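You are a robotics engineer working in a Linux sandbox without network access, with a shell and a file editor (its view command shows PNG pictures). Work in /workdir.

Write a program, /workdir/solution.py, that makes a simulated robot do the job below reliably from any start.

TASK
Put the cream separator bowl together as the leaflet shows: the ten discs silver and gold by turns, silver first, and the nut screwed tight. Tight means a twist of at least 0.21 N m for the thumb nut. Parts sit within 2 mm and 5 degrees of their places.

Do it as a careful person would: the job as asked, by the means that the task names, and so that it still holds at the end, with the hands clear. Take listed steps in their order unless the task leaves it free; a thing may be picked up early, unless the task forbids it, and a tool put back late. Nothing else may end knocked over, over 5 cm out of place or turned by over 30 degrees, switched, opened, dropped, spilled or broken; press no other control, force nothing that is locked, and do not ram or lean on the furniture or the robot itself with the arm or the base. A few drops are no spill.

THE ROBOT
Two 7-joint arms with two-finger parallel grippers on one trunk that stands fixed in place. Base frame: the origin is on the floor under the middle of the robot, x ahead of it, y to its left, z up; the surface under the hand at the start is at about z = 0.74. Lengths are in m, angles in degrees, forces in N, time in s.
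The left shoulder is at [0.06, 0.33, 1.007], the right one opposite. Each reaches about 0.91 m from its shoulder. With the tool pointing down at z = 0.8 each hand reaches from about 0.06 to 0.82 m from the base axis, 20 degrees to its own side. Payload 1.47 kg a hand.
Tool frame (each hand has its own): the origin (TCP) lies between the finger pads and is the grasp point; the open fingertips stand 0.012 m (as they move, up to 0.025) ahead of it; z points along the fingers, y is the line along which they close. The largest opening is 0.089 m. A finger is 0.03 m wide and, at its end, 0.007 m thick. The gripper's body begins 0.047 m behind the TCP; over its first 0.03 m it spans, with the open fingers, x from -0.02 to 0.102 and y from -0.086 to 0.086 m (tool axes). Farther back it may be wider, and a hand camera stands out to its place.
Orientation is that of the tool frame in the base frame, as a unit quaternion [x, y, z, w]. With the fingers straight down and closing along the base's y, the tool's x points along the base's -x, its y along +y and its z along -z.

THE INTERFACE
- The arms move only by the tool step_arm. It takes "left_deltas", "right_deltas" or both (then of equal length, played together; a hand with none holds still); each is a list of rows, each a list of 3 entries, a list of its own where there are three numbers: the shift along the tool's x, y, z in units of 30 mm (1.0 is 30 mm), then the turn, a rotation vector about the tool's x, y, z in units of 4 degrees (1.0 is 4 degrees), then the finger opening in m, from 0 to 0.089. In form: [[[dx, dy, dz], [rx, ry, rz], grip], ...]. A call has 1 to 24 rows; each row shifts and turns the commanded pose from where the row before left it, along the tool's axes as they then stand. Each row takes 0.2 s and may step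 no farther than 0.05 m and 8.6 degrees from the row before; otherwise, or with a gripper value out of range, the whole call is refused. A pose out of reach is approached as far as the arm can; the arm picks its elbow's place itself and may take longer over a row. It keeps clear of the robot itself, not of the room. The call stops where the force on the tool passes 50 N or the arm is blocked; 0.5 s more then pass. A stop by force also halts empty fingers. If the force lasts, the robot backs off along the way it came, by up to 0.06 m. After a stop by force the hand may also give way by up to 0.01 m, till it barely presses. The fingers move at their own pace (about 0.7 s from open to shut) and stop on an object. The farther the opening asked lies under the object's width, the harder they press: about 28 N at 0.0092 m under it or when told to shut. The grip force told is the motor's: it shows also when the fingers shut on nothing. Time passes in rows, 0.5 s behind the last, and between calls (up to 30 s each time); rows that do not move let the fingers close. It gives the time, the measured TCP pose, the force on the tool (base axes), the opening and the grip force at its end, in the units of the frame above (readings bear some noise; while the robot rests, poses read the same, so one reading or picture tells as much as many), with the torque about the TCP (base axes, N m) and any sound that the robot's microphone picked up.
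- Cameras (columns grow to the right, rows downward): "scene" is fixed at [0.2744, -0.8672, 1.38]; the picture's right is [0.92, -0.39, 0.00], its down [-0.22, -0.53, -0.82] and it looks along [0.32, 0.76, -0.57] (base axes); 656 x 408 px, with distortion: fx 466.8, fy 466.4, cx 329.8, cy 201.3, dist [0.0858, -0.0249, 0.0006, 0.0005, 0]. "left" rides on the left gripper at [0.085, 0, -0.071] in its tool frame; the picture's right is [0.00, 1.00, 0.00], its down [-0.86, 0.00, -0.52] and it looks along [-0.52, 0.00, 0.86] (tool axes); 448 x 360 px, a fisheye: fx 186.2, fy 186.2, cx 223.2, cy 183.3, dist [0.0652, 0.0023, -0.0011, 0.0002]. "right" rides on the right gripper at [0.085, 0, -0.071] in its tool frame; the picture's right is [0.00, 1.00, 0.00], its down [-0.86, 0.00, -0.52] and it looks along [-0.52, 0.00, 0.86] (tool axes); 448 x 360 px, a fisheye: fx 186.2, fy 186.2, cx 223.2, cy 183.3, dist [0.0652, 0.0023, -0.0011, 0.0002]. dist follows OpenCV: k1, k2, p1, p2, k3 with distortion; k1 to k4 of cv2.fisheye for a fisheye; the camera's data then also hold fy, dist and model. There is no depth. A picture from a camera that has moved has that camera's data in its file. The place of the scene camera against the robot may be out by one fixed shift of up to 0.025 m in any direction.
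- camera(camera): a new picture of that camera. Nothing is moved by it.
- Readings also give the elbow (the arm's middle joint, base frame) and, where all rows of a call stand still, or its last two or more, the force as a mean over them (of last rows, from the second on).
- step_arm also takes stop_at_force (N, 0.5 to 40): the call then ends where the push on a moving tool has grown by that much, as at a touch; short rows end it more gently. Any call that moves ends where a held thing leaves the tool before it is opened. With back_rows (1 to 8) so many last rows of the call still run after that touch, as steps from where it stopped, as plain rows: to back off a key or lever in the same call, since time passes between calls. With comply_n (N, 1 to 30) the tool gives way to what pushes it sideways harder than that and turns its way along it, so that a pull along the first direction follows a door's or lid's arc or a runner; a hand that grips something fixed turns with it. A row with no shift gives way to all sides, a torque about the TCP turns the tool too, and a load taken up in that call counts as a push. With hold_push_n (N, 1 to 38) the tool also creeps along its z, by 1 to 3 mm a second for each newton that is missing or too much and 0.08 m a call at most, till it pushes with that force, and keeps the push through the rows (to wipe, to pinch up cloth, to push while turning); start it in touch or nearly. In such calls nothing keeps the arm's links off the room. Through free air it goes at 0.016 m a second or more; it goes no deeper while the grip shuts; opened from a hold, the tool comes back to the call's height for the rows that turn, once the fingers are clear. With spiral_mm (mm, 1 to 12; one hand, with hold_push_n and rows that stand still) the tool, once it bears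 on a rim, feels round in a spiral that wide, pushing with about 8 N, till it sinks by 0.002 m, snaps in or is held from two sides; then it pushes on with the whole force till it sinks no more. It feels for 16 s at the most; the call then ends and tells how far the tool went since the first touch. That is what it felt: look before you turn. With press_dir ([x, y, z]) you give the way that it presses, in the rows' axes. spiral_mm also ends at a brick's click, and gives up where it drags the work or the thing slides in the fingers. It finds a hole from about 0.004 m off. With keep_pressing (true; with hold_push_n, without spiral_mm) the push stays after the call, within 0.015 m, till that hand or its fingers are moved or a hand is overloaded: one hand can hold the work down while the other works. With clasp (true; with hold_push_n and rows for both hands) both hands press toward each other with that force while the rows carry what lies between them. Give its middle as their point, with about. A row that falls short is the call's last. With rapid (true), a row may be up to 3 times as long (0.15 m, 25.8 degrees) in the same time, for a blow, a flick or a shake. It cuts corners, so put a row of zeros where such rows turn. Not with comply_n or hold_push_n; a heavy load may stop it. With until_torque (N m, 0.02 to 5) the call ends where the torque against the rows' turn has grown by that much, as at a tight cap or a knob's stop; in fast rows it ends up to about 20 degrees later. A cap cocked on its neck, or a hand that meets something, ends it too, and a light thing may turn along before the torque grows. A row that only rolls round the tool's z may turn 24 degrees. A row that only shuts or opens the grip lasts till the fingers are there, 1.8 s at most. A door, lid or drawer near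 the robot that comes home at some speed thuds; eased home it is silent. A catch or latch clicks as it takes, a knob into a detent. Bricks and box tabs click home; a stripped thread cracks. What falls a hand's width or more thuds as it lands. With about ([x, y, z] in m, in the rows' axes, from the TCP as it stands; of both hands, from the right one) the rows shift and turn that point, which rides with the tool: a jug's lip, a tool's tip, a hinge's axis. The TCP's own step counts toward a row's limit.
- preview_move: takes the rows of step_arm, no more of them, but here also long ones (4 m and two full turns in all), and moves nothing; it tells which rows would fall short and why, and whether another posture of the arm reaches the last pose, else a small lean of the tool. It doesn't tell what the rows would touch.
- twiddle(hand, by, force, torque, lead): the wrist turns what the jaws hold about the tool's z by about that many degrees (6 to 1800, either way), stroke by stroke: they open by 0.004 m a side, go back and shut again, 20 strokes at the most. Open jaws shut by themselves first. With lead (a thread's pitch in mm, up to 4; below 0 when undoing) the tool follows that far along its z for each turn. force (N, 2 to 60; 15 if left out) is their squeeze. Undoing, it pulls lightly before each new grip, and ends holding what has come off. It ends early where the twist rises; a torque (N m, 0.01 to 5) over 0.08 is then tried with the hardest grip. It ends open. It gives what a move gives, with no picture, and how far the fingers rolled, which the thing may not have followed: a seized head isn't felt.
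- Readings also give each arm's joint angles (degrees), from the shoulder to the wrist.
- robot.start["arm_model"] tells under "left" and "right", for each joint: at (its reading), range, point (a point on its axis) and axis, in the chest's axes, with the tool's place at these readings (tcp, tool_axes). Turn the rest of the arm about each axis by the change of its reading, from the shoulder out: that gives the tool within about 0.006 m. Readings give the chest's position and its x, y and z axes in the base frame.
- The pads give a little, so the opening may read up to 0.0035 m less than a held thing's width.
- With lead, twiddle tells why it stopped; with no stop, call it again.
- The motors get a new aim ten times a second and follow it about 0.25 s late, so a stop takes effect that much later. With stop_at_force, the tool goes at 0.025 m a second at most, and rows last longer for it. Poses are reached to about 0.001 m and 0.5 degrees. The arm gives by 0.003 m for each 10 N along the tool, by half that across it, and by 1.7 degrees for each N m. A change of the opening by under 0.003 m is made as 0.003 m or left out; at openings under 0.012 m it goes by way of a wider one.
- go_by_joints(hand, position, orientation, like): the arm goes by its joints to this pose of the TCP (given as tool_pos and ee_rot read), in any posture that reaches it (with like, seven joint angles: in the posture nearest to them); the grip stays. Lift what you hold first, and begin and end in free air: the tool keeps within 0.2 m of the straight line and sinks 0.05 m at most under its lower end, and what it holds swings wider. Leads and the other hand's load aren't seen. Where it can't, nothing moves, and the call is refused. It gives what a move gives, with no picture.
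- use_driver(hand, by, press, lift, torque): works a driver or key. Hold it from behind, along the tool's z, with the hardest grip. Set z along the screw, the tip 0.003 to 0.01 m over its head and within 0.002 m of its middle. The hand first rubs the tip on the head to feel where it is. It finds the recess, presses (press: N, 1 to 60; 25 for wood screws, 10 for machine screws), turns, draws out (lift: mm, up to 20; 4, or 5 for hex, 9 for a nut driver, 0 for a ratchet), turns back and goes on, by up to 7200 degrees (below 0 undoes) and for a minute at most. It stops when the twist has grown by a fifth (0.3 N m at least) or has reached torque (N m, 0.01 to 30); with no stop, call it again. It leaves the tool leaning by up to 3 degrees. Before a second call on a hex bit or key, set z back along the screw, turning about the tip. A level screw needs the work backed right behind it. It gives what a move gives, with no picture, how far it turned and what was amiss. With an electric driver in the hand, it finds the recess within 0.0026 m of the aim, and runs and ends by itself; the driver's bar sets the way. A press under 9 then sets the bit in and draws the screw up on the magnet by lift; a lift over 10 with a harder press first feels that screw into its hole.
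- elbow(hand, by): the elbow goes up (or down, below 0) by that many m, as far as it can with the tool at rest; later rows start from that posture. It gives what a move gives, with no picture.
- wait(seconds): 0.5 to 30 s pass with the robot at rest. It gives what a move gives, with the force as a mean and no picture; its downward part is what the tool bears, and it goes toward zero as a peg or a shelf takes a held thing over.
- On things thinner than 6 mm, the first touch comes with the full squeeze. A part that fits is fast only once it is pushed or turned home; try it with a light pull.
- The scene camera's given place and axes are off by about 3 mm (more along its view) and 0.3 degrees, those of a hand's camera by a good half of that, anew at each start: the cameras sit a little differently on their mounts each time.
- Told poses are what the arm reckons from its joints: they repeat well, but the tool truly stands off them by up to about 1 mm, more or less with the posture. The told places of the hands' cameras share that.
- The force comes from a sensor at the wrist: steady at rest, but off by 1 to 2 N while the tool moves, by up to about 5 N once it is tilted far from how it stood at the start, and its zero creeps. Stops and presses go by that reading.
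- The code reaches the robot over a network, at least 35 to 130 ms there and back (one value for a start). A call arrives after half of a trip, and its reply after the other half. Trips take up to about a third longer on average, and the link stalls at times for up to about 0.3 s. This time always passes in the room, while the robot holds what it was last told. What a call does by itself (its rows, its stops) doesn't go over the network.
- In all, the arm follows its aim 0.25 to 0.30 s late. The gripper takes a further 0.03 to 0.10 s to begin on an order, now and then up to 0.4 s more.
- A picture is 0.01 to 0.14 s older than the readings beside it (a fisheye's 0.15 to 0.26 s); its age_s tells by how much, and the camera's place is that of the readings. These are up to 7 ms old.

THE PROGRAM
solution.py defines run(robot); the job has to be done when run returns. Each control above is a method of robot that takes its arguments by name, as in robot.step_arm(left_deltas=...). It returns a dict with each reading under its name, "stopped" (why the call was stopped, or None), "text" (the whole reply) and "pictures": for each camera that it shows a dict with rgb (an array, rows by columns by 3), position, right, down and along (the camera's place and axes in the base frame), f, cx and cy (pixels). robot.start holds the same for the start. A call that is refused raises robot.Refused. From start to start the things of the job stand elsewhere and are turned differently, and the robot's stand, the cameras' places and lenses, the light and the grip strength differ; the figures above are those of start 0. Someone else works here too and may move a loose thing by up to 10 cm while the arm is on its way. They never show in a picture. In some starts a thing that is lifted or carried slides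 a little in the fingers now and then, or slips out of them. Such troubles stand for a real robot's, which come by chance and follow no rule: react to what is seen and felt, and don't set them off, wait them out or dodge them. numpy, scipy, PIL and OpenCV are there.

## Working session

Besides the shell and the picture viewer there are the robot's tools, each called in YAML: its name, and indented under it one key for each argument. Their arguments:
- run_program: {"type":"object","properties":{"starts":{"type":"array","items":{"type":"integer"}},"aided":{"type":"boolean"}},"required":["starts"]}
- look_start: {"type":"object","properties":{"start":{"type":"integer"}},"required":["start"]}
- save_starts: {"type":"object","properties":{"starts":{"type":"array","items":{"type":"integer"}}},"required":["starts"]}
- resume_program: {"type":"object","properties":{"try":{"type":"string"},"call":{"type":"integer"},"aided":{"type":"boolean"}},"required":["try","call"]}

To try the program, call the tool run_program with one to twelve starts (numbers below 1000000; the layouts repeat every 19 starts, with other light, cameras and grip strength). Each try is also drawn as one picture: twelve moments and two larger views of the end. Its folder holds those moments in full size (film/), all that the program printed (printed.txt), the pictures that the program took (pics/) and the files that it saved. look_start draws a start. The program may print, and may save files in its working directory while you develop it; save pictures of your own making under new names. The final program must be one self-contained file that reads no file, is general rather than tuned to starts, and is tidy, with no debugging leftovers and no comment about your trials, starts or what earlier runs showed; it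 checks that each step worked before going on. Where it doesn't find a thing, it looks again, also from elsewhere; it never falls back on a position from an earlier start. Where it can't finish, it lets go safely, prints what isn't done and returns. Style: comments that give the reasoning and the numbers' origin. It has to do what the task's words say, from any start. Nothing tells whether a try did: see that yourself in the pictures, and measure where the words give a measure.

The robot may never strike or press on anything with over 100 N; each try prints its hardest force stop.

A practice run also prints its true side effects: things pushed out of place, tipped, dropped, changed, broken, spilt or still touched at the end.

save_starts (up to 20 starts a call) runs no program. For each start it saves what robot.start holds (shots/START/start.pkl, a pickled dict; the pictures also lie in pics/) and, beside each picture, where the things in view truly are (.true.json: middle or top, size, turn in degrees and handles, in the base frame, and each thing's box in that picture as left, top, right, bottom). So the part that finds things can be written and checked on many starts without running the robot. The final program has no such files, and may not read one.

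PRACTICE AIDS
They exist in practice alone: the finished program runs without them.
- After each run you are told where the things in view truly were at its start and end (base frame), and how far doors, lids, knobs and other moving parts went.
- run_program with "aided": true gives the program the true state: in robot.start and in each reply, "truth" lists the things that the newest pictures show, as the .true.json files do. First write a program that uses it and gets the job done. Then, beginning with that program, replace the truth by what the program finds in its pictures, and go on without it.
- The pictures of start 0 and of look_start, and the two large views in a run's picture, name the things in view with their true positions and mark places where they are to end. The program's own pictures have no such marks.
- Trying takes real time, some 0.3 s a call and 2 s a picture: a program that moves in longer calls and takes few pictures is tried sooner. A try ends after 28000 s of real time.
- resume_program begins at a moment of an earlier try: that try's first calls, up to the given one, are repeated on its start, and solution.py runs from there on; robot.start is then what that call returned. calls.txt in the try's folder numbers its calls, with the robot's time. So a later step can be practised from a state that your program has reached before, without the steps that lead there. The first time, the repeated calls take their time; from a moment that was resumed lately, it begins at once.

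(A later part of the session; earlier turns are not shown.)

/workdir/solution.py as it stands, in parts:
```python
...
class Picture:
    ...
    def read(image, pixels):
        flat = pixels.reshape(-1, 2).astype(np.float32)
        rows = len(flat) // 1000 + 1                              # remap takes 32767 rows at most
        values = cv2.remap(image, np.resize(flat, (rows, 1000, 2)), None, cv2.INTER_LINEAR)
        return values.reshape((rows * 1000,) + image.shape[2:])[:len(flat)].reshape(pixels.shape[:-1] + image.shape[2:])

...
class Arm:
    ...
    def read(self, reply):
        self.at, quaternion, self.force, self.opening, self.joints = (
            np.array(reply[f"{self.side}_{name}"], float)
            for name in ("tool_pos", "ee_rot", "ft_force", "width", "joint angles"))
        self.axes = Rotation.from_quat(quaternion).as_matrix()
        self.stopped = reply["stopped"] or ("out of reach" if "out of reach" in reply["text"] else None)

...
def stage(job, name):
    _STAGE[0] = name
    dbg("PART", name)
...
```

```bash
cd /workdir; sed -n 1,290p src/e_job.py
```

```text
class Load:
    """A part in the fingers, with its foot and axes in the tool frame."""

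    def __init__(self, thing, grip, arm):
        self.kind, self.grip, self.width = thing.kind, grip, grip.width
        self.place, self.axes = (thing.place - arm.at) @ arm.axes, arm.axes.T @ thing.axes
        self.place[1] += grip.pad[1] - self.point(grip.height)[1]            # the jaws centre it

    def point(self, height):
        return self.place + self.axes[:, 2] * height

    def thing(self, at, axes):
        return Thing(self.kind, at + axes @ self.place, axes @ self.axes)

    def pointed(self, axes, way):
        """The tool axes nearest to these with which the part's top points this way."""
        return swung(axes, axes @ self.axes[:, 2], way)

    def clearance(self, at, axes, obstacles):
        """The distance from a cylinder round the part to the nearest obstacle point."""
        thing, shape = self.thing(at, axes), self.kind.shape
        x, y, z = ((obstacles - thing.middle()) @ thing.axes).T
        return np.hypot((np.hypot(x, y) - shape.radius).clip(0), (np.abs(z) - shape.height / 2).clip(0)).min()


Plan = collections.namedtuple("Plan", "cost arm axes places opening grip", defaults=[None])


def choose(plans, obstacles, what):
    """The cheapest plan whose places are in reach. It costs more as any of the hand's boxes comes
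    within 25 mm of something, and far more within 3 mm."""
    best = None
    for plan in sorted(plans, key=lambda plan: plan.cost):
        if (best is None or plan.cost < best.cost) and all(plan.arm.reaches(at, plan.axes) for at in plan.places):
            room = np.min([clearances(at, plan.axes, plan.opening, obstacles) for at in plan.places], axis=0)
            cost = plan.cost + np.sum((1 - room / 0.025).clip(0) ** 2) + 100 * np.sum((1 - room / 0.003).clip(0))
            if best is None or cost < best.cost:
                best = plan._replace(cost=cost)
    if best is None:
        raise Setback(f"{what} is out of reach")
    dbg("  plan", what, best.arm.side, "yaw", round(best.arm.yaw(best.places[0], best.axes)), "slant", round(angle(best.axes[:, 2], -UP)), "under" if best.grip and best.grip.under else "", "cost", round(best.cost, 2))  #D
    return best


class Job:
    HOVER = 0.075            # before a grasp: the fingertips are clear, and the part is in mid-picture
    SQUEEZE = 0.010          # so far under a part's width the jaws press with their full 28 N
    CRUISE = 0.96            # TCP height at which the hood passes over the spindle; higher up, the reach shrinks
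    TRIES = 8                # for each part

    def __init__(self, robot):
        self.robot = robot
        self.arms = [Arm(robot, "left"), Arm(robot, "right")]
        self.table = Table()
        self.todo = list(LEAFLET_ORDER)
        self.misses = []                                          # grasps that failed: (place, tool axes)

    # Getting about

    def other(self, arm):
        return self.arms[arm is self.arms[0]]

    def travel(self, arm, at, axes, opening=None):
        """Up, across and down again, by the lowest way that keeps 12 mm from everything. Where
        turning on the straight way would overstretch the arm, it turns nearer to the robot."""
        obstacles, ways = self.table.obstacles(), []
        arm.grip = arm.grip if opening is None else opening
        nearer = np.array([0.45, (arm.aim[1] + at[1]) / 2])
        detour = [(nearer, attitude(arm.yaw(arm.aim, arm.aim_axes))), (nearer, attitude(arm.yaw(at, axes)))]
        for z in np.arange(min(max(arm.aim[2], at[2]), self.CRUISE), arm.home[2] + MM, 0.02):
            for corners in ([], detour):
                way = ([(np.maximum(arm.aim, [-1, -1, z]), arm.aim_axes)] + [(np.r_[xy, z], to) for xy, to in corners]
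                       + [(np.maximum(at, [-1, -1, z]), axes)])
                poses = [pose for start, end in zip(way, way[1:]) for pose in arm.path(start, end, np.linspace(0, 1, 25))]
                room = min(min(clearances(*pose, arm.grip + self.SQUEEZE, obstacles).min(),
                               arm.load.clearance(*pose, obstacles) if arm.load else 1) for pose in poses)
                fair = all(arm.reaches(*pose, spare=0.2) for pose in poses)
                ways.append((fair, min(room, 0.012), -0.03 * len(corners) - z, way))
                if ways[-1][:2] == (True, 0.012):
                    break
            if ways[-1][:2] == (True, 0.012) and not corners:
                break
        fair, room, _, way = max(ways, key=lambda way: way[:3])
        if room < 0.012 or not fair or len(way) > 2: dbg("   tight way", fair, room, len(way))  #D
        for to, to_axes in way + [(at, axes)]:
            if np.linalg.norm(to - arm.aim) > MM or not np.allclose(to_axes, arm.aim_axes, atol=0.002):
                arm.move(to, to_axes, pace=0.03 if arm.load else 0.045)

    def park(self, arm):
        try:
            self.travel(arm, arm.home, attitude(arm.usual_yaw))
        except Setback:
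            if arm.at[2] < SPINDLE_TIP + 0.06:                    # going by the joints, the tool may sink 0.05 m
                raise
        # The arm picks its own elbow, and over many moves the upper arm can wind toward its stops.
        if abs(arm.joints[2]) > 55 or np.linalg.norm(arm.at - arm.home) > 0.01:
            dbg("   unwind", arm.joints)  #D
            arm.go_home()

    # Looking

    def survey(self, shift=0.0):
        """Pictures of the whole table from above the leaflet's top, five by each hand."""
        pictures = []
        for arm in self.arms:
            arm.grip, own = WIDE_OPEN, []
            for x, y in ((0.42, 0.4), (0.64, 0.4), (0.62, 0.2), (0.48, 0.0), (0.42, 0.2)):
                arm.move([x - shift, (y + shift) * arm.sign, arm.home[2]])
                own.append(arm.look())
            arm.move(arm.home)
            # Most of what lies in the table's plane is bare table.
            plane = slab((0, 0, 0), np.arange(0.32, 0.7, 0.01), np.arange(-0.6, 0.6, 0.01), 0.0)
            arm.table_tone[:] = np.nanmedian(np.vstack([picture.tones(plane) for picture in own]), axis=0)
            pictures += own
        return pictures

    def gauge(self, arm):
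        """Turn the hand round the spindle: what circles in the pictures is the spindle's offset,
        what stays is the camera's own error."""
        place = self.table.base
        for _ in range(3):
            yaws = arm.bearing(place) + np.array([315, 225, 135, 45])[::arm.sign]
            arm.move(np.r_[place[:2], 1.0], attitude(yaws[0]))
            pictures = []
            for yaw in yaws:
                arm.move(np.r_[place[:2], SPINDLE_TIP + 0.04], attitude(yaw))
                pictures.append(arm.look())
            arm.move(np.r_[place[:2], 1.0])
            # The rim's two edges are under 3 px apart, so the fine fit has to start within 1 px.
            seen = [search(BASE, [picture], TABLE, place - 0.012, place + 0.012, MM)[0][1] for picture in pictures]
            place = np.mean(seen, axis=0)
            arm.mount[:3] += np.mean([(place - at) @ picture.axes for at, picture in zip(seen, pictures)], axis=0)
            place, _, likeness = fit(BASE, pictures, place, mount=arm.mount, reaches=(2, 1.5, 1.5, 1.5, 1.5))
            dbg("gauge", arm.side, place, likeness, arm.mount[:3] * 1000, np.degrees(arm.mount[3:]))  #D
            if likeness > 0.45:
                arm.spindle = place[:2]
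                arm.move(arm.home, attitude(arm.usual_yaw))
                return
        raise Setback("the spindle can't be made out")

    def prepare(self):
        for arm in self.arms:
            arm.go_home()
        pictures = self.survey()
        if not self.table.find_landmarks(pictures):
            pictures += self.survey(shift=0.07)
            if not self.table.find_landmarks(pictures):
                raise Setback("the base or the leaflet isn't found")
        for arm in self.arms:
            self.gauge(arm)
        for picture in pictures:
            picture.remount()
        self.table.base[:2] = np.mean([arm.spindle for arm in self.arms], axis=0)
        self.table.take_stock(pictures, self.todo)
        self.table.find_fittings(pictures)
        self.seek(pictures)

    def view(self, place):
        """Four close pictures of a place, from round about. Gives the arm that took them too."""
        plans = []
        for arm, yaw, lean, away in itertools.product(self.arms, range(0, 360, 30), (0, 15, 30), (0.12, 0.16, 0.2)):
            axes = attitude(yaw, lean)
            # The camera stands 0.085 m beside the TCP, so these put it all round the place.
            places = [place + axes @ [x, y, -away] for x, y in ((0.02, 0), (-0.045, 0.065), (-0.11, 0), (-0.045, -0.065))]
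            places += [np.maximum(at, [-1, -1, self.CRUISE]) for at in places]
            plans.append(Plan(np.linalg.norm(place - arm.at) + 0.02 * lean + 10 * away + abs(yaw - arm.yaw(arm.at, arm.axes)) / 900,
                              arm, axes, places, WIDE_OPEN))
        plan = choose(plans, self.table.obstacles(), "a close view")
        self.park(self.other(plan.arm))
        pictures = []
        for at in plan.places[:4]:
            self.travel(plan.arm, at, plan.axes, WIDE_OPEN)
            pictures.append(plan.arm.look())
        return plan.arm, pictures

    def examine(self, guess):
        """How a part really lies, if there is one of its kind at about this place."""
        kind, middle = guess.kind, guess.middle()
        _, pictures = self.view(middle)
        self.table.discount(pictures)
        floors = guess.lowest() + np.array([-10, -5, 0, 5, 10]) * MM
        seen = sightings(kind, pictures, lies(kind.any_tilt, floors[floors > TABLE - 3 * MM]),
                         middle[:2] - 0.021, middle[:2] + 0.021, 0.003, (4, 4, 4, 8))
        for thing in seen[:1]: dbg("  examine", kind.name, thing.middle(), "tilt", round(angle(thing.axes[:, 2], UP)), "low", thing.lowest(), thing.likeness, truly(kind.name, thing))  #D
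        if seen and seen[0].likeness > 0.5:
            self.table.bed(seen[0])
            seen[0].stray = True
            return seen[0]
        return None

    def seek(self, pictures):
        """Look for the parts that are missing, and have a close look at what could be one."""
        table = self.table
        for kind in dict.fromkeys(self.todo):
            for hunt in table.hunts(kind):
                if table.missing(kind, self.todo):
                    table.discount(pictures)
                    guesses = apart(sightings(kind, pictures, *hunt, 0.005, (5, 5, 4, 8)), 0.03)
                    for guess in guesses: dbg("  guess", kind.name, guess.middle(), round(angle(guess.axes[:, 2], UP)), guess.likeness)  #D
                    for guess in guesses[:table.missing(kind, self.todo) + 2]:
                        thing = table.missing(kind, self.todo) and self.examine(guess)
                        if thing:
                            table.things.append(thing)

    def spot(self, thing, arm):
        """Measure a part afresh, just before it is taken."""
        pictures = [arm.look()]
        seen = copy.copy(thing)
        _, seen.place, _ = search(thing.kind.shape, pictures, thing.place[2], thing.place - 0.012, thing.place + 0.012,
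                                  0.0015, thing.axes)[0]
        seen = seen.fitted(pictures, (3, 3, 0, 0))
        dbg("  spot", thing.kind.name, seen.place, "moved", np.round((seen.place - thing.place) * 1000, 1), seen.likeness, colour(thing.kind.shape, pictures, seen.place, seen.axes).round(2), truly(thing.kind.name, seen))  #D
        if not seen.shows(pictures) or np.linalg.norm(seen.place - thing.place) > 0.008:
            raise Setback(f"the {thing.kind.name} isn't where it was")
        return seen

    def measure_load(self, arm):
        """See how the part lies in the fingers now, and tell whether it has slid. It can slide
        along the pads and swivel between them."""
        pictures, load = [arm.look()], arm.load
        was, height = load.thing(arm.at, arm.axes), load.grip.height
        slides = MM * np.array([(x, 0, z) for x in np.arange(-9, 10, 1.5) for z in np.arange(-6, 10, 1.5)]) @ arm.axes.T
        seeds = []
        for swivel in range(-45, 46, 5):
            axes = Rotation.from_rotvec(arm.axes[:, 1] * swivel, degrees=True).as_matrix() @ was.axes
            places = was.point(height) - axes[:, 2] * height + slides
            scores = match(load.kind.shape, pictures, places, axes)
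            seeds.append(Thing(load.kind, places[scores.argmax()], axes, scores.max()))
        seen, slid = (thing.fitted(pictures, (3, 3, 2, 3)) for thing in (was, max(seeds, key=lambda seed: seed.likeness)))
        if slid.likeness > seen.likeness + 0.05:
            seen = slid
        far = np.linalg.norm(seen.point(height) - was.point(height)) > 0.0025 or angle(seen.axes[:, 2], was.axes[:, 2]) > 4
        dbg("  held", np.round((seen.point(height) - was.point(height)) @ arm.axes * 1000, 1), "tilt", np.round(np.degrees(seen.axes[:, 2] - was.axes[:, 2]) @ arm.axes, 1), seen.likeness, arm.opening, "SLID" if far else "", truly(was.kind.name, was, arm.axes))  #D
        if seen.likeness < 0.4:
            raise Setback(f"the {load.kind.name} can't be made out in the fingers")
        if not far:                                               # within the errors of either measure: meet halfway
            seen.place = (seen.place + was.place) / 2
            seen.axes = swung(was.axes, was.axes[:, 2], unit(seen.axes[:, 2] + was.axes[:, 2]))
        arm.load = Load(seen, load.grip, arm)
        return far

    # Picking up

    def plan_grasp(self, thing):
        """The arm and the grip that leave most room, leaning only as far as need be."""
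        plans, floor = [], self.table.floor(thing.middle())
        for grip in thing.kind.grips:
            for lean, yaw in itertools.product(grip.leans, thing.yaws):
                axes = grip.axes(thing, yaw, lean)
                at, room = grip.place(thing, axes, floor)
                slant = angle(axes[:, 2], -UP)
                # The fingers may press 1.5 mm into the floor, which the arm yields to at 5 N.
                if slant < 46 and room > -1.5 * MM:
                    cost = grip.under + 0.03 * abs(lean - min(grip.leans, key=abs)) + 0.01 * slant + sum(
                        np.linalg.norm(place - thing.place) < 0.01 and abs(tried[:, 1] @ axes[:, 1]) > 0.9
                        for place, tried in self.misses)
                    places = [at, at - 0.035 * axes[:, 2], at - self.HOVER * axes[:, 2], at + 0.04 * UP, np.r_[at[:2], self.CRUISE]]
                    for arm in self.arms:
                        far_side = (at[1] - self.table.base[1]) * arm.sign < 0
                        plans.append(Plan(cost + 0.5 * far_side + 0.002 * abs(arm.yaw(at, axes) - arm.usual_yaw % 360),
                                          arm, axes, places, grip.wide, grip))
        return choose(plans, self.table.obstacles(but=thing), f"the {thing.kind.name}")

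    def pick(self, thing):
        """Take a part, and give the arm that holds it."""
        kind, floor = thing.kind, self.table.floor(thing.middle())
        if kind is RUBBER_RING and abs(thing.place[2] - kind.rests[0]) < 2 * MM:
            self.table.find_ring_rest(thing, self.view(thing.middle())[1])
        _, arm, axes, places, _, grip = self.plan_grasp(thing)
        self.park(self.other(arm))
        self.travel(arm, places[2], axes, max(grip.wide, 0.06))  # narrower, the fingers hide the part
        self.table.forget(thing)                                  # whatever happens now, it won't stay there
        thing = self.spot(thing, arm)
        at, _ = grip.place(thing, axes, floor)
        arm.grip = grip.wide
        arm.move(at - 0.03 * axes[:, 2])
        arm.settle(at - 0.03 * axes[:, 2])
        self.misses.append((thing.place, axes))
        if arm.feel(at) and np.linalg.norm(arm.at - at) > 2 * MM:
            raise Setback(f"the fingers met something beside the {kind.name}")
        # Look once more with the part between the fingers: it may have been moved meanwhile.
        thing = self.spot(thing, arm)
        arm.settle(grip.place(thing, axes, floor)[0])
        self.clasp(arm, kind, grip)
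        arm.load = Load(thing, grip, arm)
        arm.shift(0.03 * UP, pace=0.01)
        dbg("  lifted", arm.opening, arm.force)  #D
        self.misses.pop()
        return arm
```

```bash
cd /workdir; sed -n 291,560p src/e_job.py; cat dev/hook.py dev/drop.py dev/anom.py
```

```text
    def clasp(self, arm, kind, grip):
        arm.jaws(grip.width - self.SQUEEZE)
        dbg("  grip", arm.opening, arm.force)  #D
        # The pads give, so that the opening may read up to 3.5 mm under the width.
        if abs(arm.opening - grip.width) > 0.004:
            raise Setback(f"the jaws didn't shut on the {kind.name}")

    def hand_over(self, giver):
        """A part that lay upside down or on its side is held by its open side. Both hands come
        level and face each other, fingers crosswise, and the other takes it by its top."""
        taker, kind = self.other(giver), giver.load.kind
        grip, meeting, across = kind.grips[0], np.array([0.46, 0.0, 1.0]), np.array([0.0, taker.sign, 0.0])
        self.travel(giver, meeting - 0.15 * across, attitude(90 * giver.sign))
        for _ in range(3):
            axes = giver.load.pointed(attitude(90 * giver.sign, 90), across)
            giver.move(meeting - axes @ giver.load.place, axes, pace=0.03)
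            if not self.measure_load(giver):
                break
        thing = giver.load.thing(giver.at, giver.axes)
        axes = swung(attitude(90 * taker.sign, 90) @ turn("z", -90 * taker.sign), across, thing.axes[:, 2])
        taker.grip = max(grip.wide, 0.06)
        taker.move(meeting + 0.25 * across, attitude(180))
        taker.move(grip.place(thing, axes, TABLE)[0] - 0.05 * axes[:, 2], axes)
        giver.pause()
        seen = thing.fitted([taker.look()], (2, 2, 2, 3), reaches=(5, 3, 2, 1.5, 1.5))
        dbg("  offered", np.round((seen.place - thing.place) * 1000, 1), seen.likeness, truly(kind.name, seen))  #D
        thing = seen if seen.likeness > 0.42 else thing
        taker.jaws(grip.wide)
        at = grip.place(thing, axes, TABLE)[0]
        if taker.feel(at):
            raise Setback(f"the {kind.name} couldn't be handed over")
        taker.settle(at)
        self.clasp(taker, kind, grip)
        wide, giver.load, taker.load = giver.load.grip.wide, None, Load(thing, grip, taker)
        giver.jaws(wide)
        giver.shift(-0.04 * across, pace=0.01)
        giver.move(meeting - 0.25 * across, attitude(90 * giver.sign))
        self.park(giver)
        return taker

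    # Putting in place

    def seat(self, kind):
        discs = sum(thing.kind.shape is DISC for thing in self.table.built)
        return kind.seat + (DISC_PITCH * discs if kind.shape is DISC else 0)

    @staticmethod
    def foot(arm):
        return arm.load.thing(arm.at, arm.axes).place[2]

    def lower(self, arm, foot, **options):
        """Lower the load till its foot is at this height, and tell whether it bore on something first."""
        return arm.feel(arm.aim + (foot - self.foot(arm)) * UP, **options)

    def centre(self, arm, height):
        """Bring the load's axis, at this height over its foot, onto the spindle's."""
        point = arm.load.point(height)
        arm.settle(np.r_[arm.spindle, (arm.at + arm.axes @ point)[2]], point)

    def hover(self, arm):
        """Bring the load upright over the spindle, turned so that the hand will have most room."""
        kind = arm.load.kind
        feet = np.array([max(self.seat(kind), BOWL_RIM + 0.003), SPINDLE_TIP - 0.02, SPINDLE_TIP + 0.02])
        for _ in range(4):
            level, plans = arm.load.pointed(arm.aim_axes, UP), []
            for change in range(-180, 180, 10):
                axes = turn("z", change) @ level
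                places = [np.r_[arm.spindle, foot] - axes @ arm.load.place for foot in feet]
                plans.append(Plan(0.003 * abs(arm.yaw(places[0], axes) - arm.yaw(arm.aim, arm.aim_axes)),
                                  arm, axes, places, arm.load.grip.wide))
            # The stack is the same from all sides, so only what stands round it counts.
            obstacles = self.table.obstacles()
            plan = choose(plans, obstacles[np.linalg.norm(obstacles[:, :2] - arm.spindle, axis=1) > 0.047], "the spindle")
            self.travel(arm, plan.places[-1], plan.axes)
            if not self.measure_load(arm):
                return

    def lay_ring(self, arm):
        """The fingers don't fit into the groove; the ring is let go as they meet the bowl's rim."""
        if self.lower(arm, BOWL_RIM + 0.014):
            return False
        self.measure_load(arm)
        self.centre(arm, 0)
        self.lower(arm, RUBBER_RING.seat + 0.003, pace=0.002)
        arm.shift(MM * UP)
        return self.foot(arm) < BOWL_RIM + 0.009

    def drop_disc(self, arm):
        """The palm would meet the spindle's tip, or the pads the disc below, before a disc is home;
        by then its hole is on the carrier's tube, which guides it the last few mm."""
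        stack = np.vstack([self.table.base + BASE.hull()] + [thing.hull() for thing in self.table.built])
        release = self.seat(arm.load.kind)
        while clearances(arm.at + (release - self.foot(arm)) * UP, arm.axes, arm.opening, stack).min() < 2 * MM:
            release += MM
        self.lower(arm, SPINDLE_TIP - 0.012)
        self.centre(arm, arm.load.kind.hole)
        self.lower(arm, release)
        return self.foot(arm) < release + 0.003

    def slide_on(self, arm):
        """A hole with about 1 mm of play goes over the tip; then the part is lowered till it bears."""
        kind = arm.load.kind
        entry = SPINDLE_TIP - kind.hole
        seat = entry - 0.005 if kind is THUMB_NUT else kind.seat  # the nut's thread begins 5 mm down
        if self.lower(arm, entry + 0.003):
            return False
        self.centre(arm, kind.hole)
        if self.lower(arm, entry - 0.004, pace=0.0015) or self.foot(arm) > entry - 0.003:
            dbg("  SPIRAL", round((self.foot(arm) - entry) * 1000, 1))  #D
            arm.feel_in()
        # In the long bore a side load of a few newtons is no sign of the seat.
        if self.foot(arm) < entry - 0.002 and (self.foot(arm) < seat + 0.004 or not self.lower(arm, seat + 0.004, force=10)):
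            self.lower(arm, seat - 0.004, force=4 if kind is THUMB_NUT else 8, pace=0.001)
        return self.foot(arm) < seat + 0.003

    def thread(self, arm):
        """Carry the load to the spindle, lower it and let it go."""
        kind = arm.load.kind
        lower = self.lay_ring if kind is RUBBER_RING else self.drop_disc if kind.shape is DISC else self.slide_on
        for _ in range(3):
            self.hover(arm)
            down = lower(arm)
            dbg("  down", down, "foot-seat", round((self.foot(arm) - self.seat(kind)) * 1000, 1), arm.force, arm.opening, truly(kind.name, arm.load.thing(arm.at, arm.axes), arm.axes))  #D
            if down:
                wide, arm.load = arm.load.grip.wide, None
                arm.jaws(wide)
                return
        raise Setback(f"the {kind.name} won't go down the spindle")

    def on_spindle(self, kind, arm, pictures):
        """The part, if the pictures show it in its place; the nut may be anywhere on its thread."""
        seat, thread = self.seat(kind), 0.012 * (kind is THUMB_NUT)
        thing = max((Thing(kind, np.r_[arm.spindle, z]).fitted(pictures, (1, 1, 3, 2))
                     for z in np.arange(seat, seat + thread + MM, 0.004)), key=lambda thing: thing.likeness)
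        off = thing.place - np.r_[arm.spindle, seat]
        # One disc too many or too few makes 3 mm. The taller parts have been felt to bear.
        slack = 1.5 * MM if kind.shape in (DISC, RING) else 3 * MM
        fine = (thing.shows(pictures) and np.hypot(off[0], off[1]) < 2.5 * MM and -slack < off[2] < slack + thread
                and angle(thing.axes[:, 2], UP) < 4.5)
        dbg("  seated", kind.name, fine, np.round(off * 1000, 1), np.round(np.degrees(thing.axes[:2, 2]), 1), thing.likeness, colour(kind.shape, pictures, thing.place).round(2), truly(kind.name, Thing(kind, np.r_[arm.spindle, seat])))  #D
        return thing if fine else None

    def in_place(self, kind):
        """The same from all round."""
        return self.on_spindle(kind, *self.view(np.r_[self.table.base[:2], self.seat(kind) + kind.shape.height / 2]))

    def screw(self):
        """Run the nut down with upright fingers, looking between the wrist's runs where it is."""
        arm = min(self.arms, key=lambda arm: np.linalg.norm(arm.at[:2] - arm.spindle))
        grip, axes = THUMB_NUT.grips[0], attitude(arm.bearing(arm.spindle) + 180)
        self.park(self.other(arm))
        self.travel(arm, np.r_[arm.spindle, SPINDLE_TIP + 0.05], axes, grip.wide)
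        bearing = False
        for _ in range(10):
            nut = self.on_spindle(THUMB_NUT, arm, [arm.look()])
            if nut is None:
                raise Setback("the thumb nut isn't seen on the spindle")
            if bearing and nut.place[2] < THUMB_NUT.seat + 2.5 * MM:
                return
            if bearing:                                           # tight too high up: it has gone on askew
                arm.twiddle(by=-360, force=40, lead=-2)
                arm.jaws(grip.wide)
            at, _ = grip.place(Thing(THUMB_NUT, np.r_[arm.spindle, nut.place[2]]), arm.axes, TABLE)
            arm.feel(at)
            arm.settle(at)
            # The thread's pitch is 2 mm. Half as much again as the 0.21 N m asked covers the reading's error.
            arm.twiddle(by=1440, force=20, torque=0.32, lead=2)
            bearing = "torque asked" in (arm.stopped or "")
        raise Setback("the thumb nut won't come tight")

    # Setbacks

    def set_down(self, arm):
        """Put what the fingers still hold on a bare spot of the table."""
        obstacles, axes = self.table.obstacles(), arm.load.pointed(arm.aim_axes, UP)
        if angle(axes[:, 2], -UP) > 45:
            axes = attitude(arm.usual_yaw)
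        plans = []
        for spot in slab((0, 0, 0), np.arange(0.33, 0.7, 0.03), arm.sign * np.arange(-0.1, 0.5, 0.03), 0.03):
            room = np.linalg.norm(obstacles[:, :2] - spot[:2], axis=1).min()
            plans.append(Plan(100 * max(0, 0.08 - room) + np.linalg.norm(spot - arm.at), arm, axes, [spot, spot + 0.15 * UP], WIDE_OPEN))
        spot, above = choose(plans, obstacles, "a bare spot").places
        self.travel(arm, above, axes)
        arm.feel(spot - 0.03 * UP)

    def empty_hands(self):
        """Let go safely and draw back; a hand that was only about to take something goes first."""
        for arm in sorted(self.arms, key=lambda arm: arm.load is not None):
            if arm.load and arm.opening > arm.grip + 0.003:
                arm.load.width = float(arm.opening)
                self.set_down(arm)
            if arm.load:
                self.table.traces[arm.load.kind].append(arm.at[:2])
            arm.load = None
            if np.linalg.norm(arm.at - arm.home) > 0.01:
                arm.jaws(arm.opening + 0.02 if arm.grip < arm.opening + 0.002 else arm.grip)
                with contextlib.suppress(Setback):
                    arm.shift(-0.04 * arm.aim_axes[:, 2], pace=0.01)
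                self.park(arm)

    def recover(self, kind, shift):
        """After a setback: tell whether the part is in its place after all; if not, find it."""
        self.empty_hands()
        if self.table.missing(kind, self.todo) and self.in_place(kind):
            return True
        self.empty_hands()
        pictures = self.survey(shift)
        self.table.check_stock(pictures)
        self.table.find_fittings(pictures)
        self.seek(pictures)
        return False

    # The whole job

    def fetch(self, kind):
        """A part that has strayed may lie on others, so it goes first; else the nearest."""
        things = [thing for thing in self.table.things if thing.kind is kind]
        if not things:
            raise Setback(f"no {kind.name} is to be seen")
        arm = self.pick(min(things, key=lambda thing: np.linalg.norm(thing.place - self.table.base) - thing.stray))
        if arm.load.grip.under:
            arm = self.hand_over(arm)
        self.thread(arm)
        seen = kind is not RUBBER_RING and self.on_spindle(kind, arm, [arm.look()])
        arm.move(np.r_[arm.aim[:2], max(arm.aim[2], SPINDLE_TIP + 0.05)], pace=0.02)
        if not seen and not self.in_place(kind):
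            raise Setback(f"the {kind.name} doesn't sit in its place")

    def put_on(self, kind):
        for attempt in range(self.TRIES):
            try:
                if not (attempt and self.recover(kind, shift=0.03 * (attempt % 3))):
                    self.fetch(kind)
                if kind is THUMB_NUT:
                    self.screw()
                self.table.built.append(Thing(kind, np.r_[self.table.base[:2], self.seat(kind)]))
                self.table.traces[kind].clear()
                return
            except (Setback, self.robot.Refused) as setback:
                print(f"Setback: {setback}.")
                dbg("!! Setback", setback)  #D
        raise Setback(f"the {kind.name} couldn't be put on")

    def work(self):
        self.prepare()
        while self.todo:
            stage(self, self.todo[0].name)  #D
            self.put_on(self.todo[0])
            self.todo.pop(0)


def run(robot):
    job = Job(robot)
    try:
        job.work()
        print("The bowl is together and the nut is tight.")
    except (Setback, robot.Refused) as reason:
        print(f"Not done: {reason}. Still to go on: {', '.join(kind.name for kind in job.todo)}.")
    with contextlib.suppress(Setback, robot.Refused):
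        job.empty_hands()


# ---------------------------------------------------------------- development only
import pickle as _pk, sys as _sys, traceback as _tb, time as _time
_LOG = []
_F = open("log.txt", "w")
_T = [0.0]
_N = [0]
_TRUTH = {}
_STAGE = [""]
def dbg(*a):
    print(f"[{_N[0]:4d} {_T[0]:6.1f}]", *[np.round(x, 4) if isinstance(x, (np.ndarray, float)) else x for x in a], file=_F, flush=True)
def stage(job, name):
    _STAGE[0] = name
    dbg("PART", name)
_STD = ("t:", "chest", "stopped") + tuple(f"{h}_{k}" for h in ("left", "right") for k in ("tool_pos", "ee_rot", "ft_force", "ft_torque", "width", "gripper_force", "joint angles", "elbow", "mean force")) + ("left joints allow", "right joints allow")
_look = Arm.look
class _Spy:
    def __init__(s, r): s.r = r
    def __getattr__(s, k):
        f = getattr(s.r, k)
        if k in ("start", "Refused"): return f
        def g(**kw):
            _N[0] += 1
            reply = f(**kw)
            if reply.get("truth") is not None: _TRUTH["now"] = reply["truth"]
            if k in ("camera", "preview_move"): return reply
            _T[0] = reply["t"]
            side = kw.get("hand") or ("left" if "left_deltas" in kw else "right")
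            ex = [l for l in reply["text"].split("\n") if not l.startswith(_STD) and l != reply["stopped"]]
            if ex or reply["stopped"]:
                dbg("   <", side, (reply["stopped"] or "").replace("the commanded pose now lies on the row's line, as far along as the tool got", "").replace("the force on the tool changed by as much as was asked", "TOUCH"), [e[:300] for e in ex], reply[side + "_tool_pos"], reply[side + "_ft_force"], reply[side + "_width"])
            return reply
        return g
def _l(self):
    p = _look(self)
    _LOG.append(dict(tag=_sys._getframe(1).f_code.co_name, cam=self.side, tool=p.tool, opening=float(self.opening), mount=self.mount.copy(),
                     told=p.told_eye, truth=_TRUTH.get("now"), t=_T[0], n=_N[0], tone=self.table_tone.copy(), stage=_STAGE[0]))
    return p
Arm.look = _l
def truly(name, thing, axes=np.eye(3)):
    T = [t for t in _TRUTH.get("now") or [] if t["name"] == name]
    if not T: return None
    t = min(T, key=lambda t: np.linalg.norm(np.array(t["centre"]) - thing.middle()))
    return f"TRUE d={np.round((np.array(t['centre']) - thing.middle()) @ axes * 1000, 1)} tilt={t['tilt']}"
_run = run
def run(robot):
    t0 = _time.process_time()
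    try:
        _run(_Spy(robot))
    except Exception:
        dbg(_tb.format_exc()); print("CRASH", _tb.format_exc()[-300:])
    dbg("cpu", _time.process_time() - t0)
    _pk.dump(_LOG, open("log.pkl", "wb"))
def run(robot):
    job = Job(robot); job.prepare()
    rng = np.random.default_rng(int(robot.start["right_tool_pos"][0] * 1e5 + robot.start["left_tool_pos"][1] * 1e7) % 99991 + SEED)
    for kind in KINDS:
        stage(job, kind.name)
        for rnd in range(ROUNDS + 1):
            arm = None
            for attempt in range(4):
                try:
                    if rnd or attempt:
                        job.empty_hands()
                        pictures = job.survey(0.03 * (attempt % 3))
                        for t in _TRUTH["now"]:
                            if t["name"] == kind.name and (t["tilt"] or abs(t["centre"][2] - 0.771) > 0.0015): dbg("!! TRUTH", t["name"], t["centre"], "tilt", t["tilt"])
                        job.table.check_stock(pictures); job.table.find_fittings(pictures); job.seek(pictures)
                    things = [thing for thing in job.table.things if thing.kind is kind]
                    if not things or (rnd and not any(t.stray for t in things)): raise Setback("not found")
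                    thing = min(things, key=lambda thing: np.linalg.norm(thing.place - job.table.base) - thing.stray)
                    arm = job.pick(thing)
                    if arm.load.grip.under: arm = job.hand_over(arm)
                    job.hover(arm)
                    dbg("!! HOVERING", truly(kind.name, arm.load.thing(arm.at, arm.axes), arm.axes))
                    break
                except (Setback, robot.Refused) as e:
                    dbg("!! Setback", e); arm = None
            if arm is None:
                dbg("!! FAILED", kind.name); job.empty_hands(); job.todo.remove(kind); break
            if rnd == 0: home = thing.place
            u = rng.uniform(0, 0.6) if rnd < ROUNDS else 0
            spot = home * (1 - u) + u * job.table.base
            try:
                if rnd == ROUNDS:
                    job.empty_hands(); job.seek(job.survey()); break
                tilt = rng.uniform(0, TILT)
                axes = attitude(arm.bearing(spot) + 180 + rng.uniform(-40, 40), tilt)
                job.travel(arm, np.r_[spot[:2], TABLE + rng.uniform(0.09, 0.16)] - axes @ arm.load.place, axes)
                dbg("!! DROP from", arm.load.thing(arm.at, arm.axes).place, "tilt", round(tilt))
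                job.table.traces[kind] = [arm.at[:2]]
                arm.load = None; arm.jaws(0.089); arm.pause(8)
            except Setback as e: dbg("!! Setback in drop", e)
"""print only the unusual lines of run logs"""
import sys,re,numpy as np
for d in sys.argv[1:]:
    L=open(d+'/log.txt').read().split('\n'); print('==',d.split('/')[-1],L[-2][:30]); cur=''
    for l in L:
        show=False
        if '] PART' in l: cur=l; continue
        if any(k in l for k in('SLID','SPIRAL','tight','Trace','Error','thud','heard','False','!!','examine','guess','offered')): show=True
        m=re.search(r'TRUE d=\[([^\]]*)\] tilt=(\d+)',l)
        if m:
            v=np.array(m.group(1).split(),float)
            if ('held' in l or 'seated' in l or 'spot' in l) and 'thumb' not in l and (np.abs(v).max()>3.6 or int(m.group(2))>4): show=True
        m=re.search(r'moved \[([^\]]*)\]',l)
        if m and np.abs(np.array(m.group(1).split(),float)).max()>4: show=True
        m=re.search(r'cost ([\d.]+)',l)
        if m and float(m.group(1))>5: show=True
        if '   <' in l and not('TOUCH' in l and "[]" in l) and 'fingers rolled' not in l: show=True
        if show:
            if cur: print(cur[:70]); cur=''
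            print(re.sub(r' +',' ',l)[:190])
```

```bash
cd /workdir; python dev/anom.py runs/025_start49 | cut -c1-170; cat dev/util.py; ls runs/025_start49
```

```text
== 025_start49 [1043 1653.3] cpu 799.3563
[  68  112.8] PART bowl hood
[ 92 168.5] !! HOVERING TRUE d=[-1.1 -0.2 1. ] tilt=0
[ 94 174.0] !! DROP from [ 0.6936 -0.0309 0.8323] tilt 46
[ 133 221.2] !! TRUTH bowl hood [0.75, -0.188, 0.773] tilt 120
[ 133 221.2] !! gone gold disc [ 0.6891 -0.1162 0.763 ] [ 0.0018 -0.0034 0. ] 0.3873
[ 133 221.2] guess gold disc [ 0.6738 -0.2033 0.7626] 53 0.5715
[ 133 221.2] guess gold disc [ 0.6914 -0.1069 0.7711] 42 0.5702
[ 146 263.9] examine gold disc [ 0.6814 -0.1974 0.7679] tilt 20 low 0.7498 0.5339 TRUE d=[ 0.6 -0.6 6.1] tilt=10
[ 146 263.9] guess bowl hood [ 0.7482 -0.1886 0.7703] 117 0.6286
[ 146 263.9] guess bowl hood [0.6207 0.049 0.7687] 122 0.4355
[ 162 306.7] examine bowl hood [ 0.7498 -0.1876 0.7731] tilt 118 low 0.7389 0.5822 TRUE d=[ 0.2 -0.4 -0.1] tilt=120
[ 166 321.1] spot bowl hood [ 0.7395 -0.2169 0.7909] moved [ 1.1 -0.2 0. ] 0.5765 [0. 0. 0.] TRUE d=[-0.9 -0.3 -1.2] tilt=120
[ 175 329.1] spot bowl hood [ 0.739 -0.2167 0.7909] moved [-0.5 0.3 0. ] 0.615 [-0.58 -0.04 -0.03] TRUE d=[-0.4 -0.5 -1.2] tilt=120
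[ 185 344.3] held [0.1 0. 0. ] tilt [-0.8 -0.1 0.3] 0.6911 0.0783 TRUE d=[0. 0.7 0.1] tilt=92
[ 190 354.8] offered [ 0.5 -2.5 1.2] 0.5237 TRUE d=[ 0.2 2.5 -0.3] tilt=92
[ 207 387.2] !! HOVERING TRUE d=[-0.4 -0.3 -1.4] tilt=1
[ 209 393.6] !! DROP from [ 0.747 -0.0809 0.8623] tilt 56
[ 210 394.8] < left ['heard: thud'] [0.703, -0.0246, 0.9085] [-1.1, -0.4, 0.6] 0.0889
[ 248 442.0] !! TRUTH bowl hood [0.742, -0.049, 0.78] tilt 8
[ 248 442.0] guess bowl hood [ 0.7413 -0.0495 0.7796] 7 0.5522
[ 248 442.0] guess bowl hood [0.6106 0.0384 0.7688] 125 0.4356
[ 265 488.9] examine bowl hood [ 0.742 -0.0489 0.7801] tilt 7 low 0.7399 0.7048 TRUE d=[ 0. -0.1 -0.1] tilt=8
[ 269 501.7] spot bowl hood [ 0.74 -0.0527 0.745 ] moved [0.4 0.1 0. ] 0.7413 [-0.44 -0.05 -0.08] TRUE d=[-0.3 -0.2 -0.2] tilt=8
[ 278 509.4] spot bowl hood [ 0.7394 -0.0526 0.745 ] moved [-0.5 0.1 0. ] 0.6725 [-0.53 -0.13 -0. ] TRUE d=[ 0.2 -0.3 -0.2] tilt=8
[ 289 521.3] !! HOVERING TRUE d=[-0.1 0.4 0.4] tilt=1
[ 328 571.6] guess bowl hood [0.4895 0.0392 0.7743] 0 0.6876
[ 328 571.6] guess bowl hood [0.6238 0.0448 0.7709] 118 0.4492
[ 341 613.8] examine bowl hood [0.4902 0.039 0.7751] tilt 0 low 0.7395 0.7179 TRUE d=[-0.2 1. -0.1] tilt=0
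[ 341  613.8] PART thumb nut
[ 367 655.9] !! HOVERING TRUE d=[-0.3 0.1 -0.5] tilt=0
[ 369 662.1] !! DROP from [ 0.7365 -0.2633 0.8615] tilt 56
[ 409 713.4] guess thumb nut [ 0.795 -0.228 0.7445] 1 0.7903
[ 409 713.4] guess thumb nut [ 0.6743 -0.2047 0.746 ] 4 0.4213
[ 425 737.8] examine thumb nut [ 0.795 -0.2269 0.7463] tilt 2 low 0.7388 0.9196 None
[ 448 764.6] held [-0.9 0.5 0.8] tilt [ 0.9 -0.1 0.3] 0.7088 0.0315 TRUE d=[-0. 0.7 -0.3] tilt=180
[ 448 764.6] !! HOVERING TRUE d=[ 0.4 0.7 -0.7] tilt=180
[ 450 771.0] !! DROP from [ 0.6738 -0.1083 0.8368] tilt 44
[ 490 822.8] !! TRUTH thumb nut [0.636, -0.118, 0.757] tilt 0
[ 490 822.8] !! gone gold disc [ 0.6036 -0.1046 0.763 ] [-0.0003 0.0033 0. ] 0.241
[ 490 822.8] guess gold disc [ 0.6853 -0.1191 0.7675] 15 0.4317
[ 506 842.6] examine gold disc [ 0.6893 -0.1112 0.7747] tilt 40 low 0.749 0.7583 TRUE d=[-0.3 0.2 1.3] tilt=40
[ 506 842.6] guess thumb nut [ 0.6366 -0.119 0.7546] 4 0.5386
[ 519 866.9] examine thumb nut [ 0.6359 -0.1179 0.7559] tilt 2 low 0.7484 0.8746 TRUE d=[ 0.1 -0.1 1.1] tilt=0
[ 539 891.4] !! HOVERING TRUE d=[ 1. 0.2 -1. ] tilt=0
[ 579 944.5] guess thumb nut [ 0.4823 -0.1107 0.745 ] 0 0.8797
[ 592 966.7] examine thumb nut [ 0.4827 -0.1097 0.7461] tilt 1 low 0.7389 0.9105 TRUE d=[0.3 0.7 0.9] tilt=0
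[ 592  966.7] PART necked disc
[ 618 999.4] !! HOVERING TRUE d=[ 1.5 0.3 -0.6] tilt=0
[ 621 1008.2] !! DROP from [0.6626 0.1148 0.8988] tilt 35
[ 659 1054.2] !! TRUTH necked disc [0.867, 0.2, 0.76] tilt 121
[ 659 1054.2] guess necked disc [0.8595 0.2023 0.7693] 20 0.637
[ 676 1102.5] examine necked disc [0.8682 0.1985 0.7578] tilt 124 low 0.7376 0.835 TRUE d=[-1.2 1.5 2.2] tilt=121
[ 680 1116.1] spot necked disc [0.8555 0.2029 0.767 ] moved [ 0.3 -0.1 0. ] 0.7786 [0. 0. 0.] TRUE d=[-1.5 1.6 2.2] tilt=121
[ 680 1116.1] !! Setback the necked disc isn't where it was
[ 719 1162.0] !! TRUTH necked disc [0.867, 0.2, 0.76] tilt 121
[ 719 1162.0] guess necked disc [0.8684 0.1896 0.7532] 122 0.6295
[ 719 1162.0] guess necked disc [0.8394 0.2075 0.7691] 172 0.4286
[ 736 1202.9] examine necked disc [0.868 0.1987 0.7584] tilt 123 low 0.7382 0.8337 TRUE d=[-1. 1.3 1.6] tilt=121
[ 740 1211.1] spot necked disc [0.8542 0.2034 0.7692] moved [-0.7 0.2 0. ] 0.7544 [0. 0. 0.] TRUE d=[-0.3 1.1 -0.2] tilt=121
[ 740 1211.1] !! Setback the necked disc isn't where it was
[ 777 1255.8] !! TRUTH necked disc [0.867, 0.2, 0.76] tilt 121
[ 777 1255.8] guess necked disc [0.8506 0.2049 0.7568] 167 0.6267
[ 794 1291.7] examine necked disc [0.8681 0.1986 0.7582] tilt 122 low 0.738 0.8525 TRUE d=[-1.1 1.4 1.8] tilt=121
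[ 798 1301.6] spot necked disc [0.8545 0.203 0.769 ] moved [-0.5 -0.3 0. ] 0.7721 [0. 0. 0.] TRUE d=[-0.6 1.7 -0.2] tilt=121
[ 798 1301.6] !! Setback the necked disc isn't where it was
[ 835 1345.7] !! TRUTH necked disc [0.867, 0.2, 0.76] tilt 121
[ 835 1345.7] guess necked disc [0.8578 0.2031 0.7713] 20 0.6444
[ 852 1385.5] examine necked disc [0.8681 0.1987 0.7579] tilt 123 low 0.7377 0.8248 TRUE d=[-1.1 1.3 2.1] tilt=121
[ 858 1400.3] spot necked disc [0.8552 0.203 0.767 ] moved [ 0.2 -0.1 0. ] 0.7736 [0. 0. 0.] TRUE d=[-1.2 1.4 2.1] tilt=121
[ 858 1400.3] !! Setback the necked disc isn't where it was
[ 858 1400.3] !! FAILED necked disc
[ 863 1412.3] PART disc carrier
[ 883 1433.3] !! HOVERING TRUE d=[ 0.4 -0. 0.7] tilt=0
[ 886 1442.9] !! DROP from [0.5374 0.1115 0.8417] tilt 43
[ 925 1490.2] !! TRUTH disc carrier [0.516, 0.125, 0.769] tilt 0
[ 925 1490.2] guess disc carrier [0.5163 0.1243 0.7686] 1 0.6116
[ 940 1515.8] examine disc carrier [0.5171 0.1241 0.7692] tilt 0 low 0.7396 0.6658 TRUE d=[-1.1 0.9 -0.2] tilt=0
[ 964 1545.3] !! HOVERING TRUE d=[ 1. -0.3 0.1] tilt=0
[ 966 1551.8] !! DROP from [0.4705 0.1698 0.8383] tilt 22
[ 967 1553.2] < left ['heard: thud'] [0.4477, 0.1723, 0.8941] [-0.7, -0.8, 0.2] 0.0885
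[1004 1596.2] !! TRUTH disc carrier [0.47, 0.163, 0.769] tilt 0
[1004 1596.2] guess disc carrier [0.4701 0.1623 0.7682] 0 0.6336
[1018 1622.1] examine disc carrier [0.4707 0.1618 0.7693] tilt 0 low 0.7397 0.6598 TRUE d=[-0.7 1.2 -0.3] tilt=0
[1042 1650.8] !! HOVERING TRUE d=[ 1.1 0.4 -0. ] tilt=0
[1043 1653.3] < left stopped in row 9 (left hand): the held thing left the tool; the commanded pose is now the measured one ['heard: thud'] [0.4812, 0.1707, 0.9453] [-1.0
[1043 1653.3] !! Setback in drop the disc carrier left the fingers
import sys,glob,json,pickle,time,os
src=''.join(open(f).read() for f in sorted(glob.glob('/workdir/src/[a-e]_*.py')))
exec(compile(src,'SRC','exec'))
def dbg(*a): print(*[np.round(x,4) if isinstance(x,(np.ndarray,float)) else x for x in a])
def truly(*a): return ''
def _sm(s,m): s.mount=m; s.remount()
Picture.set_mount=_sm
def pic(f,mount=np.zeros(6)):
    r=pickle.load(open(f,'rb')); h=r['cam']; p=Picture(r,r[h+'_pose'],r[h+'_width'],mount,np.zeros(3)); p.rec=r; p.hand=h; p.file=f
    return p
def truth(k):
    T={}
    for f in glob.glob(f'/workdir/shots/{k%19}/pics/*.true.json'):
        for t in json.load(open(f))['things']: T[(t['name'],tuple(t['centre']))]=t
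    return list(T.values())
def sheet(ims,f,cols=4):
    ims=list(ims)
    while len(ims)%cols: ims.append(ims[0]*0)
    cv2.imwrite(f,np.vstack([np.hstack(ims[j:j+cols]) for j in range(0,len(ims),cols)]))
def maskview(p):
    im=p.rgb[...,::-1].copy(); im=np.clip(im*1.0+30,0,255).astype(np.uint8)
    c,_=cv2.findContours(p.free.astype(np.uint8),cv2.RETR_LIST,cv2.CHAIN_APPROX_NONE); cv2.drawContours(im,c,-1,(0,255,0),1); return im
def settone(P):
    for h in('left','right'):
        g=np.stack(np.meshgrid(np.arange(.32,.7,.01),np.arange(-.6,.6,.01),[.74]),-1).reshape(-1,3); v=[]
        for p in P:
            if p.hand==h: v.append(p.tones(g))
        for p in P:
            if p.hand==h: p.table_tone=np.nanmedian(np.vstack(v),0)
def overlay(p,shape,place,axes=np.eye(3),size=360):
    pts,_=shape.edges((p.eye-place)@axes,2.5); uv=p.project(place+pts@axes.T)
    m=(uv.max(0)+uv.min(0))/2; s=size/(np.ptp(uv,axis=0).max()+24)
    M=np.array([[s,0,size/2-s*m[0]],[0,s,size/2-s*m[1]]]); im=cv2.warpAffine(p.rgb[...,::-1],M,(size,size),flags=cv2.INTER_CUBIC)
    for u in uv: cv2.circle(im,tuple(np.round(M@np.r_[u,1]).astype(int)),1,(0,255,0),-1)
    return im
def loadrun(d,mounted=False,keep=lambda e:True):
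    L=pickle.load(open(d+'/log.pkl','rb')); P=[]; J={}
    for f in sorted(glob.glob(d+'/pics/*.json')):
        if 'true' in f or 'scene' in f: continue
        j=json.load(open(f)); J.setdefault((f.split('_')[-1][:-5],tuple(j['position'])),[]).append((f,j))
    for e in L:
        c=J[(e['cam'],tuple(np.round(e['told'],4).tolist()))]; f,j=c.pop(0) if len(c)>1 else c[0]
        if not keep(e): continue
        j=dict(j); j['rgb']=cv2.imread(f[:-5]+'.png')[...,::-1].copy()
        p=Picture(j,e['tool'],e['opening'],e['mount'] if mounted else np.zeros(6),e['tone']); p.e=e; p.hand=e['cam']; p.file=f[:-5]+'.png'; P.append(p)
    return P
calls.txt
film.png
log.pkl
log.txt
printed.txt
solution.py
```

```bash
cd /workdir; cat > mkfinal.sh <<'EOF'
#!/bin/sh
cd /workdir; cat src/[a-e]_*.py | grep -v '#D$' | python -c "import sys; sys.stdout.write(sys.stdin.read().rstrip()+'\n')" > solution.py; python -m pyflakes solution.py; python -c "import ast;ast.parse(open('solution.py').read())"; grep -n 'dbg\|truly\|stage(' solution.py; wc solution.py
EOF
chmod +x mkfinal.sh; ./mkfinal.sh
```

```text
 1398  9129 74329 solution.py
python3.13: No module named pyflakes
```

run_program:
  starts: [65,67]

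```text
start 65: the program ran to its end; ended at 1071 s after 655 calls; force stops 0; side effects: none; picture: runs/026_start65/film.png
truly, at the start (base frame, m): rubber ring middle [0.645, -0.023, 0.757], turned -65.0 degrees; disc carrier middle [0.657, 0.285, 0.769], turned 118.0 degrees; silver disc middle [0.405, 0.228, 0.771], turned -78.0 degrees; gold disc middle [0.432, -0.262, 0.771], turned -118.0 degrees; silver disc middle [0.423, 0.144, 0.771], turned -78.0 degrees; gold disc middle [0.391, -0.338, 0.771], turned -118.0 degrees; silver disc middle [0.44, 0.059, 0.771], turned -78.0 degrees; gold disc middle [0.35, -0.414, 0.771], turned -118.0 degrees; silver disc middle [0.488, 0.245, 0.771], turned -78.0 degrees; gold disc middle [0.506, -0.302, 0.771], turned -118.0 degrees; silver disc middle [0.505, 0.161, 0.771], turned -78.0 degrees; gold disc middle [0.465, -0.378, 0.771], turned -118.0 degrees; necked disc middle [0.523, 0.076, 0.777], turned -78.0 degrees; bowl hood middle [0.673, -0.241, 0.775], turned -73.0 degrees; thumb nut middle [0.632, -0.327, 0.747], turned 95.0 degrees; peg board middle [0.464, 0.152, 0.763], turned -78.0 degrees
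truly, at the end (base frame, m): rubber ring middle [0.51, -0.099, 0.777], turned -69.0 degrees; disc carrier middle [0.509, -0.1, 0.807], turned 109.0 degrees; silver disc middle [0.509, -0.1, 0.807], turned -78.0 degrees; gold disc middle [0.509, -0.1, 0.792], turned -120.0 degrees; silver disc middle [0.51, -0.1, 0.795], turned -80.0 degrees; gold disc middle [0.509, -0.1, 0.804], turned -118.0 degrees; silver disc middle [0.51, -0.1, 0.789], turned -79.0 degrees; gold disc middle [0.51, -0.1, 0.798], turned -121.0 degrees; silver disc middle [0.509, -0.1, 0.801], turned -90.0 degrees; gold disc middle [0.509, -0.1, 0.81], turned -117.0 degrees; necked disc middle [0.509, -0.1, 0.825], turned -88.0 degrees; bowl hood middle [0.51, -0.1, 0.814], turned -70.0 degrees; thumb nut middle [0.51, -0.1, 0.857], turned 99.0 degrees; peg board middle [0.428, -0.358, 0.763], turned -118.0 degrees; peg board middle [0.464, 0.152, 0.763], turned -78.0 degrees
The bowl is together and the nut is tight.

start 67: the program ran to its end; ended at 1227 s after 757 calls; force stops 0; side effects: none; picture: runs/026_start67/film.png
truly, at the start (base frame, m): rubber ring middle [0.698, 0.026, 0.757], turned -113.0 degrees; disc carrier middle [0.672, 0.144, 0.769], turned 43.0 degrees; silver disc middle [0.429, 0.305, 0.771], turned -79.0 degrees; gold disc middle [0.492, -0.133, 0.771], turned -119.0 degrees; silver disc middle [0.446, 0.221, 0.771], turned -79.0 degrees; gold disc middle [0.45, -0.209, 0.771], turned -119.0 degrees; silver disc middle [0.462, 0.137, 0.771], turned -79.0 degrees; gold disc middle [0.409, -0.284, 0.771], turned -119.0 degrees; silver disc middle [0.511, 0.322, 0.771], turned -79.0 degrees; gold disc middle [0.565, -0.174, 0.771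], turned -119.0 degrees; silver disc middle [0.528, 0.237, 0.771], turned -79.0 degrees; gold disc middle [0.524, -0.249, 0.771], turned -119.0 degrees; necked disc middle [0.545, 0.153, 0.777], turned -79.0 degrees; bowl hood middle [0.708, -0.357, 0.775], turned 83.0 degrees; thumb nut middle [0.676, -0.225, 0.747], turned -123.0 degrees; peg board middle [0.487, -0.229, 0.763], turned -119.0 degrees
truly, at the end (base frame, m): rubber ring middle [0.56, 0.0, 0.777], turned -113.0 degrees; necked disc middle [0.56, 0.0, 0.825], turned -78.0 degrees; bowl hood middle [0.56, 0.0, 0.814], turned 83.0 degrees; thumb nut middle [0.56, 0.0, 0.857], turned -115.0 degrees; peg board middle [0.487, 0.229, 0.763], turned -79.0 degrees; peg board middle [0.487, -0.229, 0.763], turned -119.0 degrees
Setback: the bowl hood isn't where it was.
The bowl is together and the nut is tight.
```

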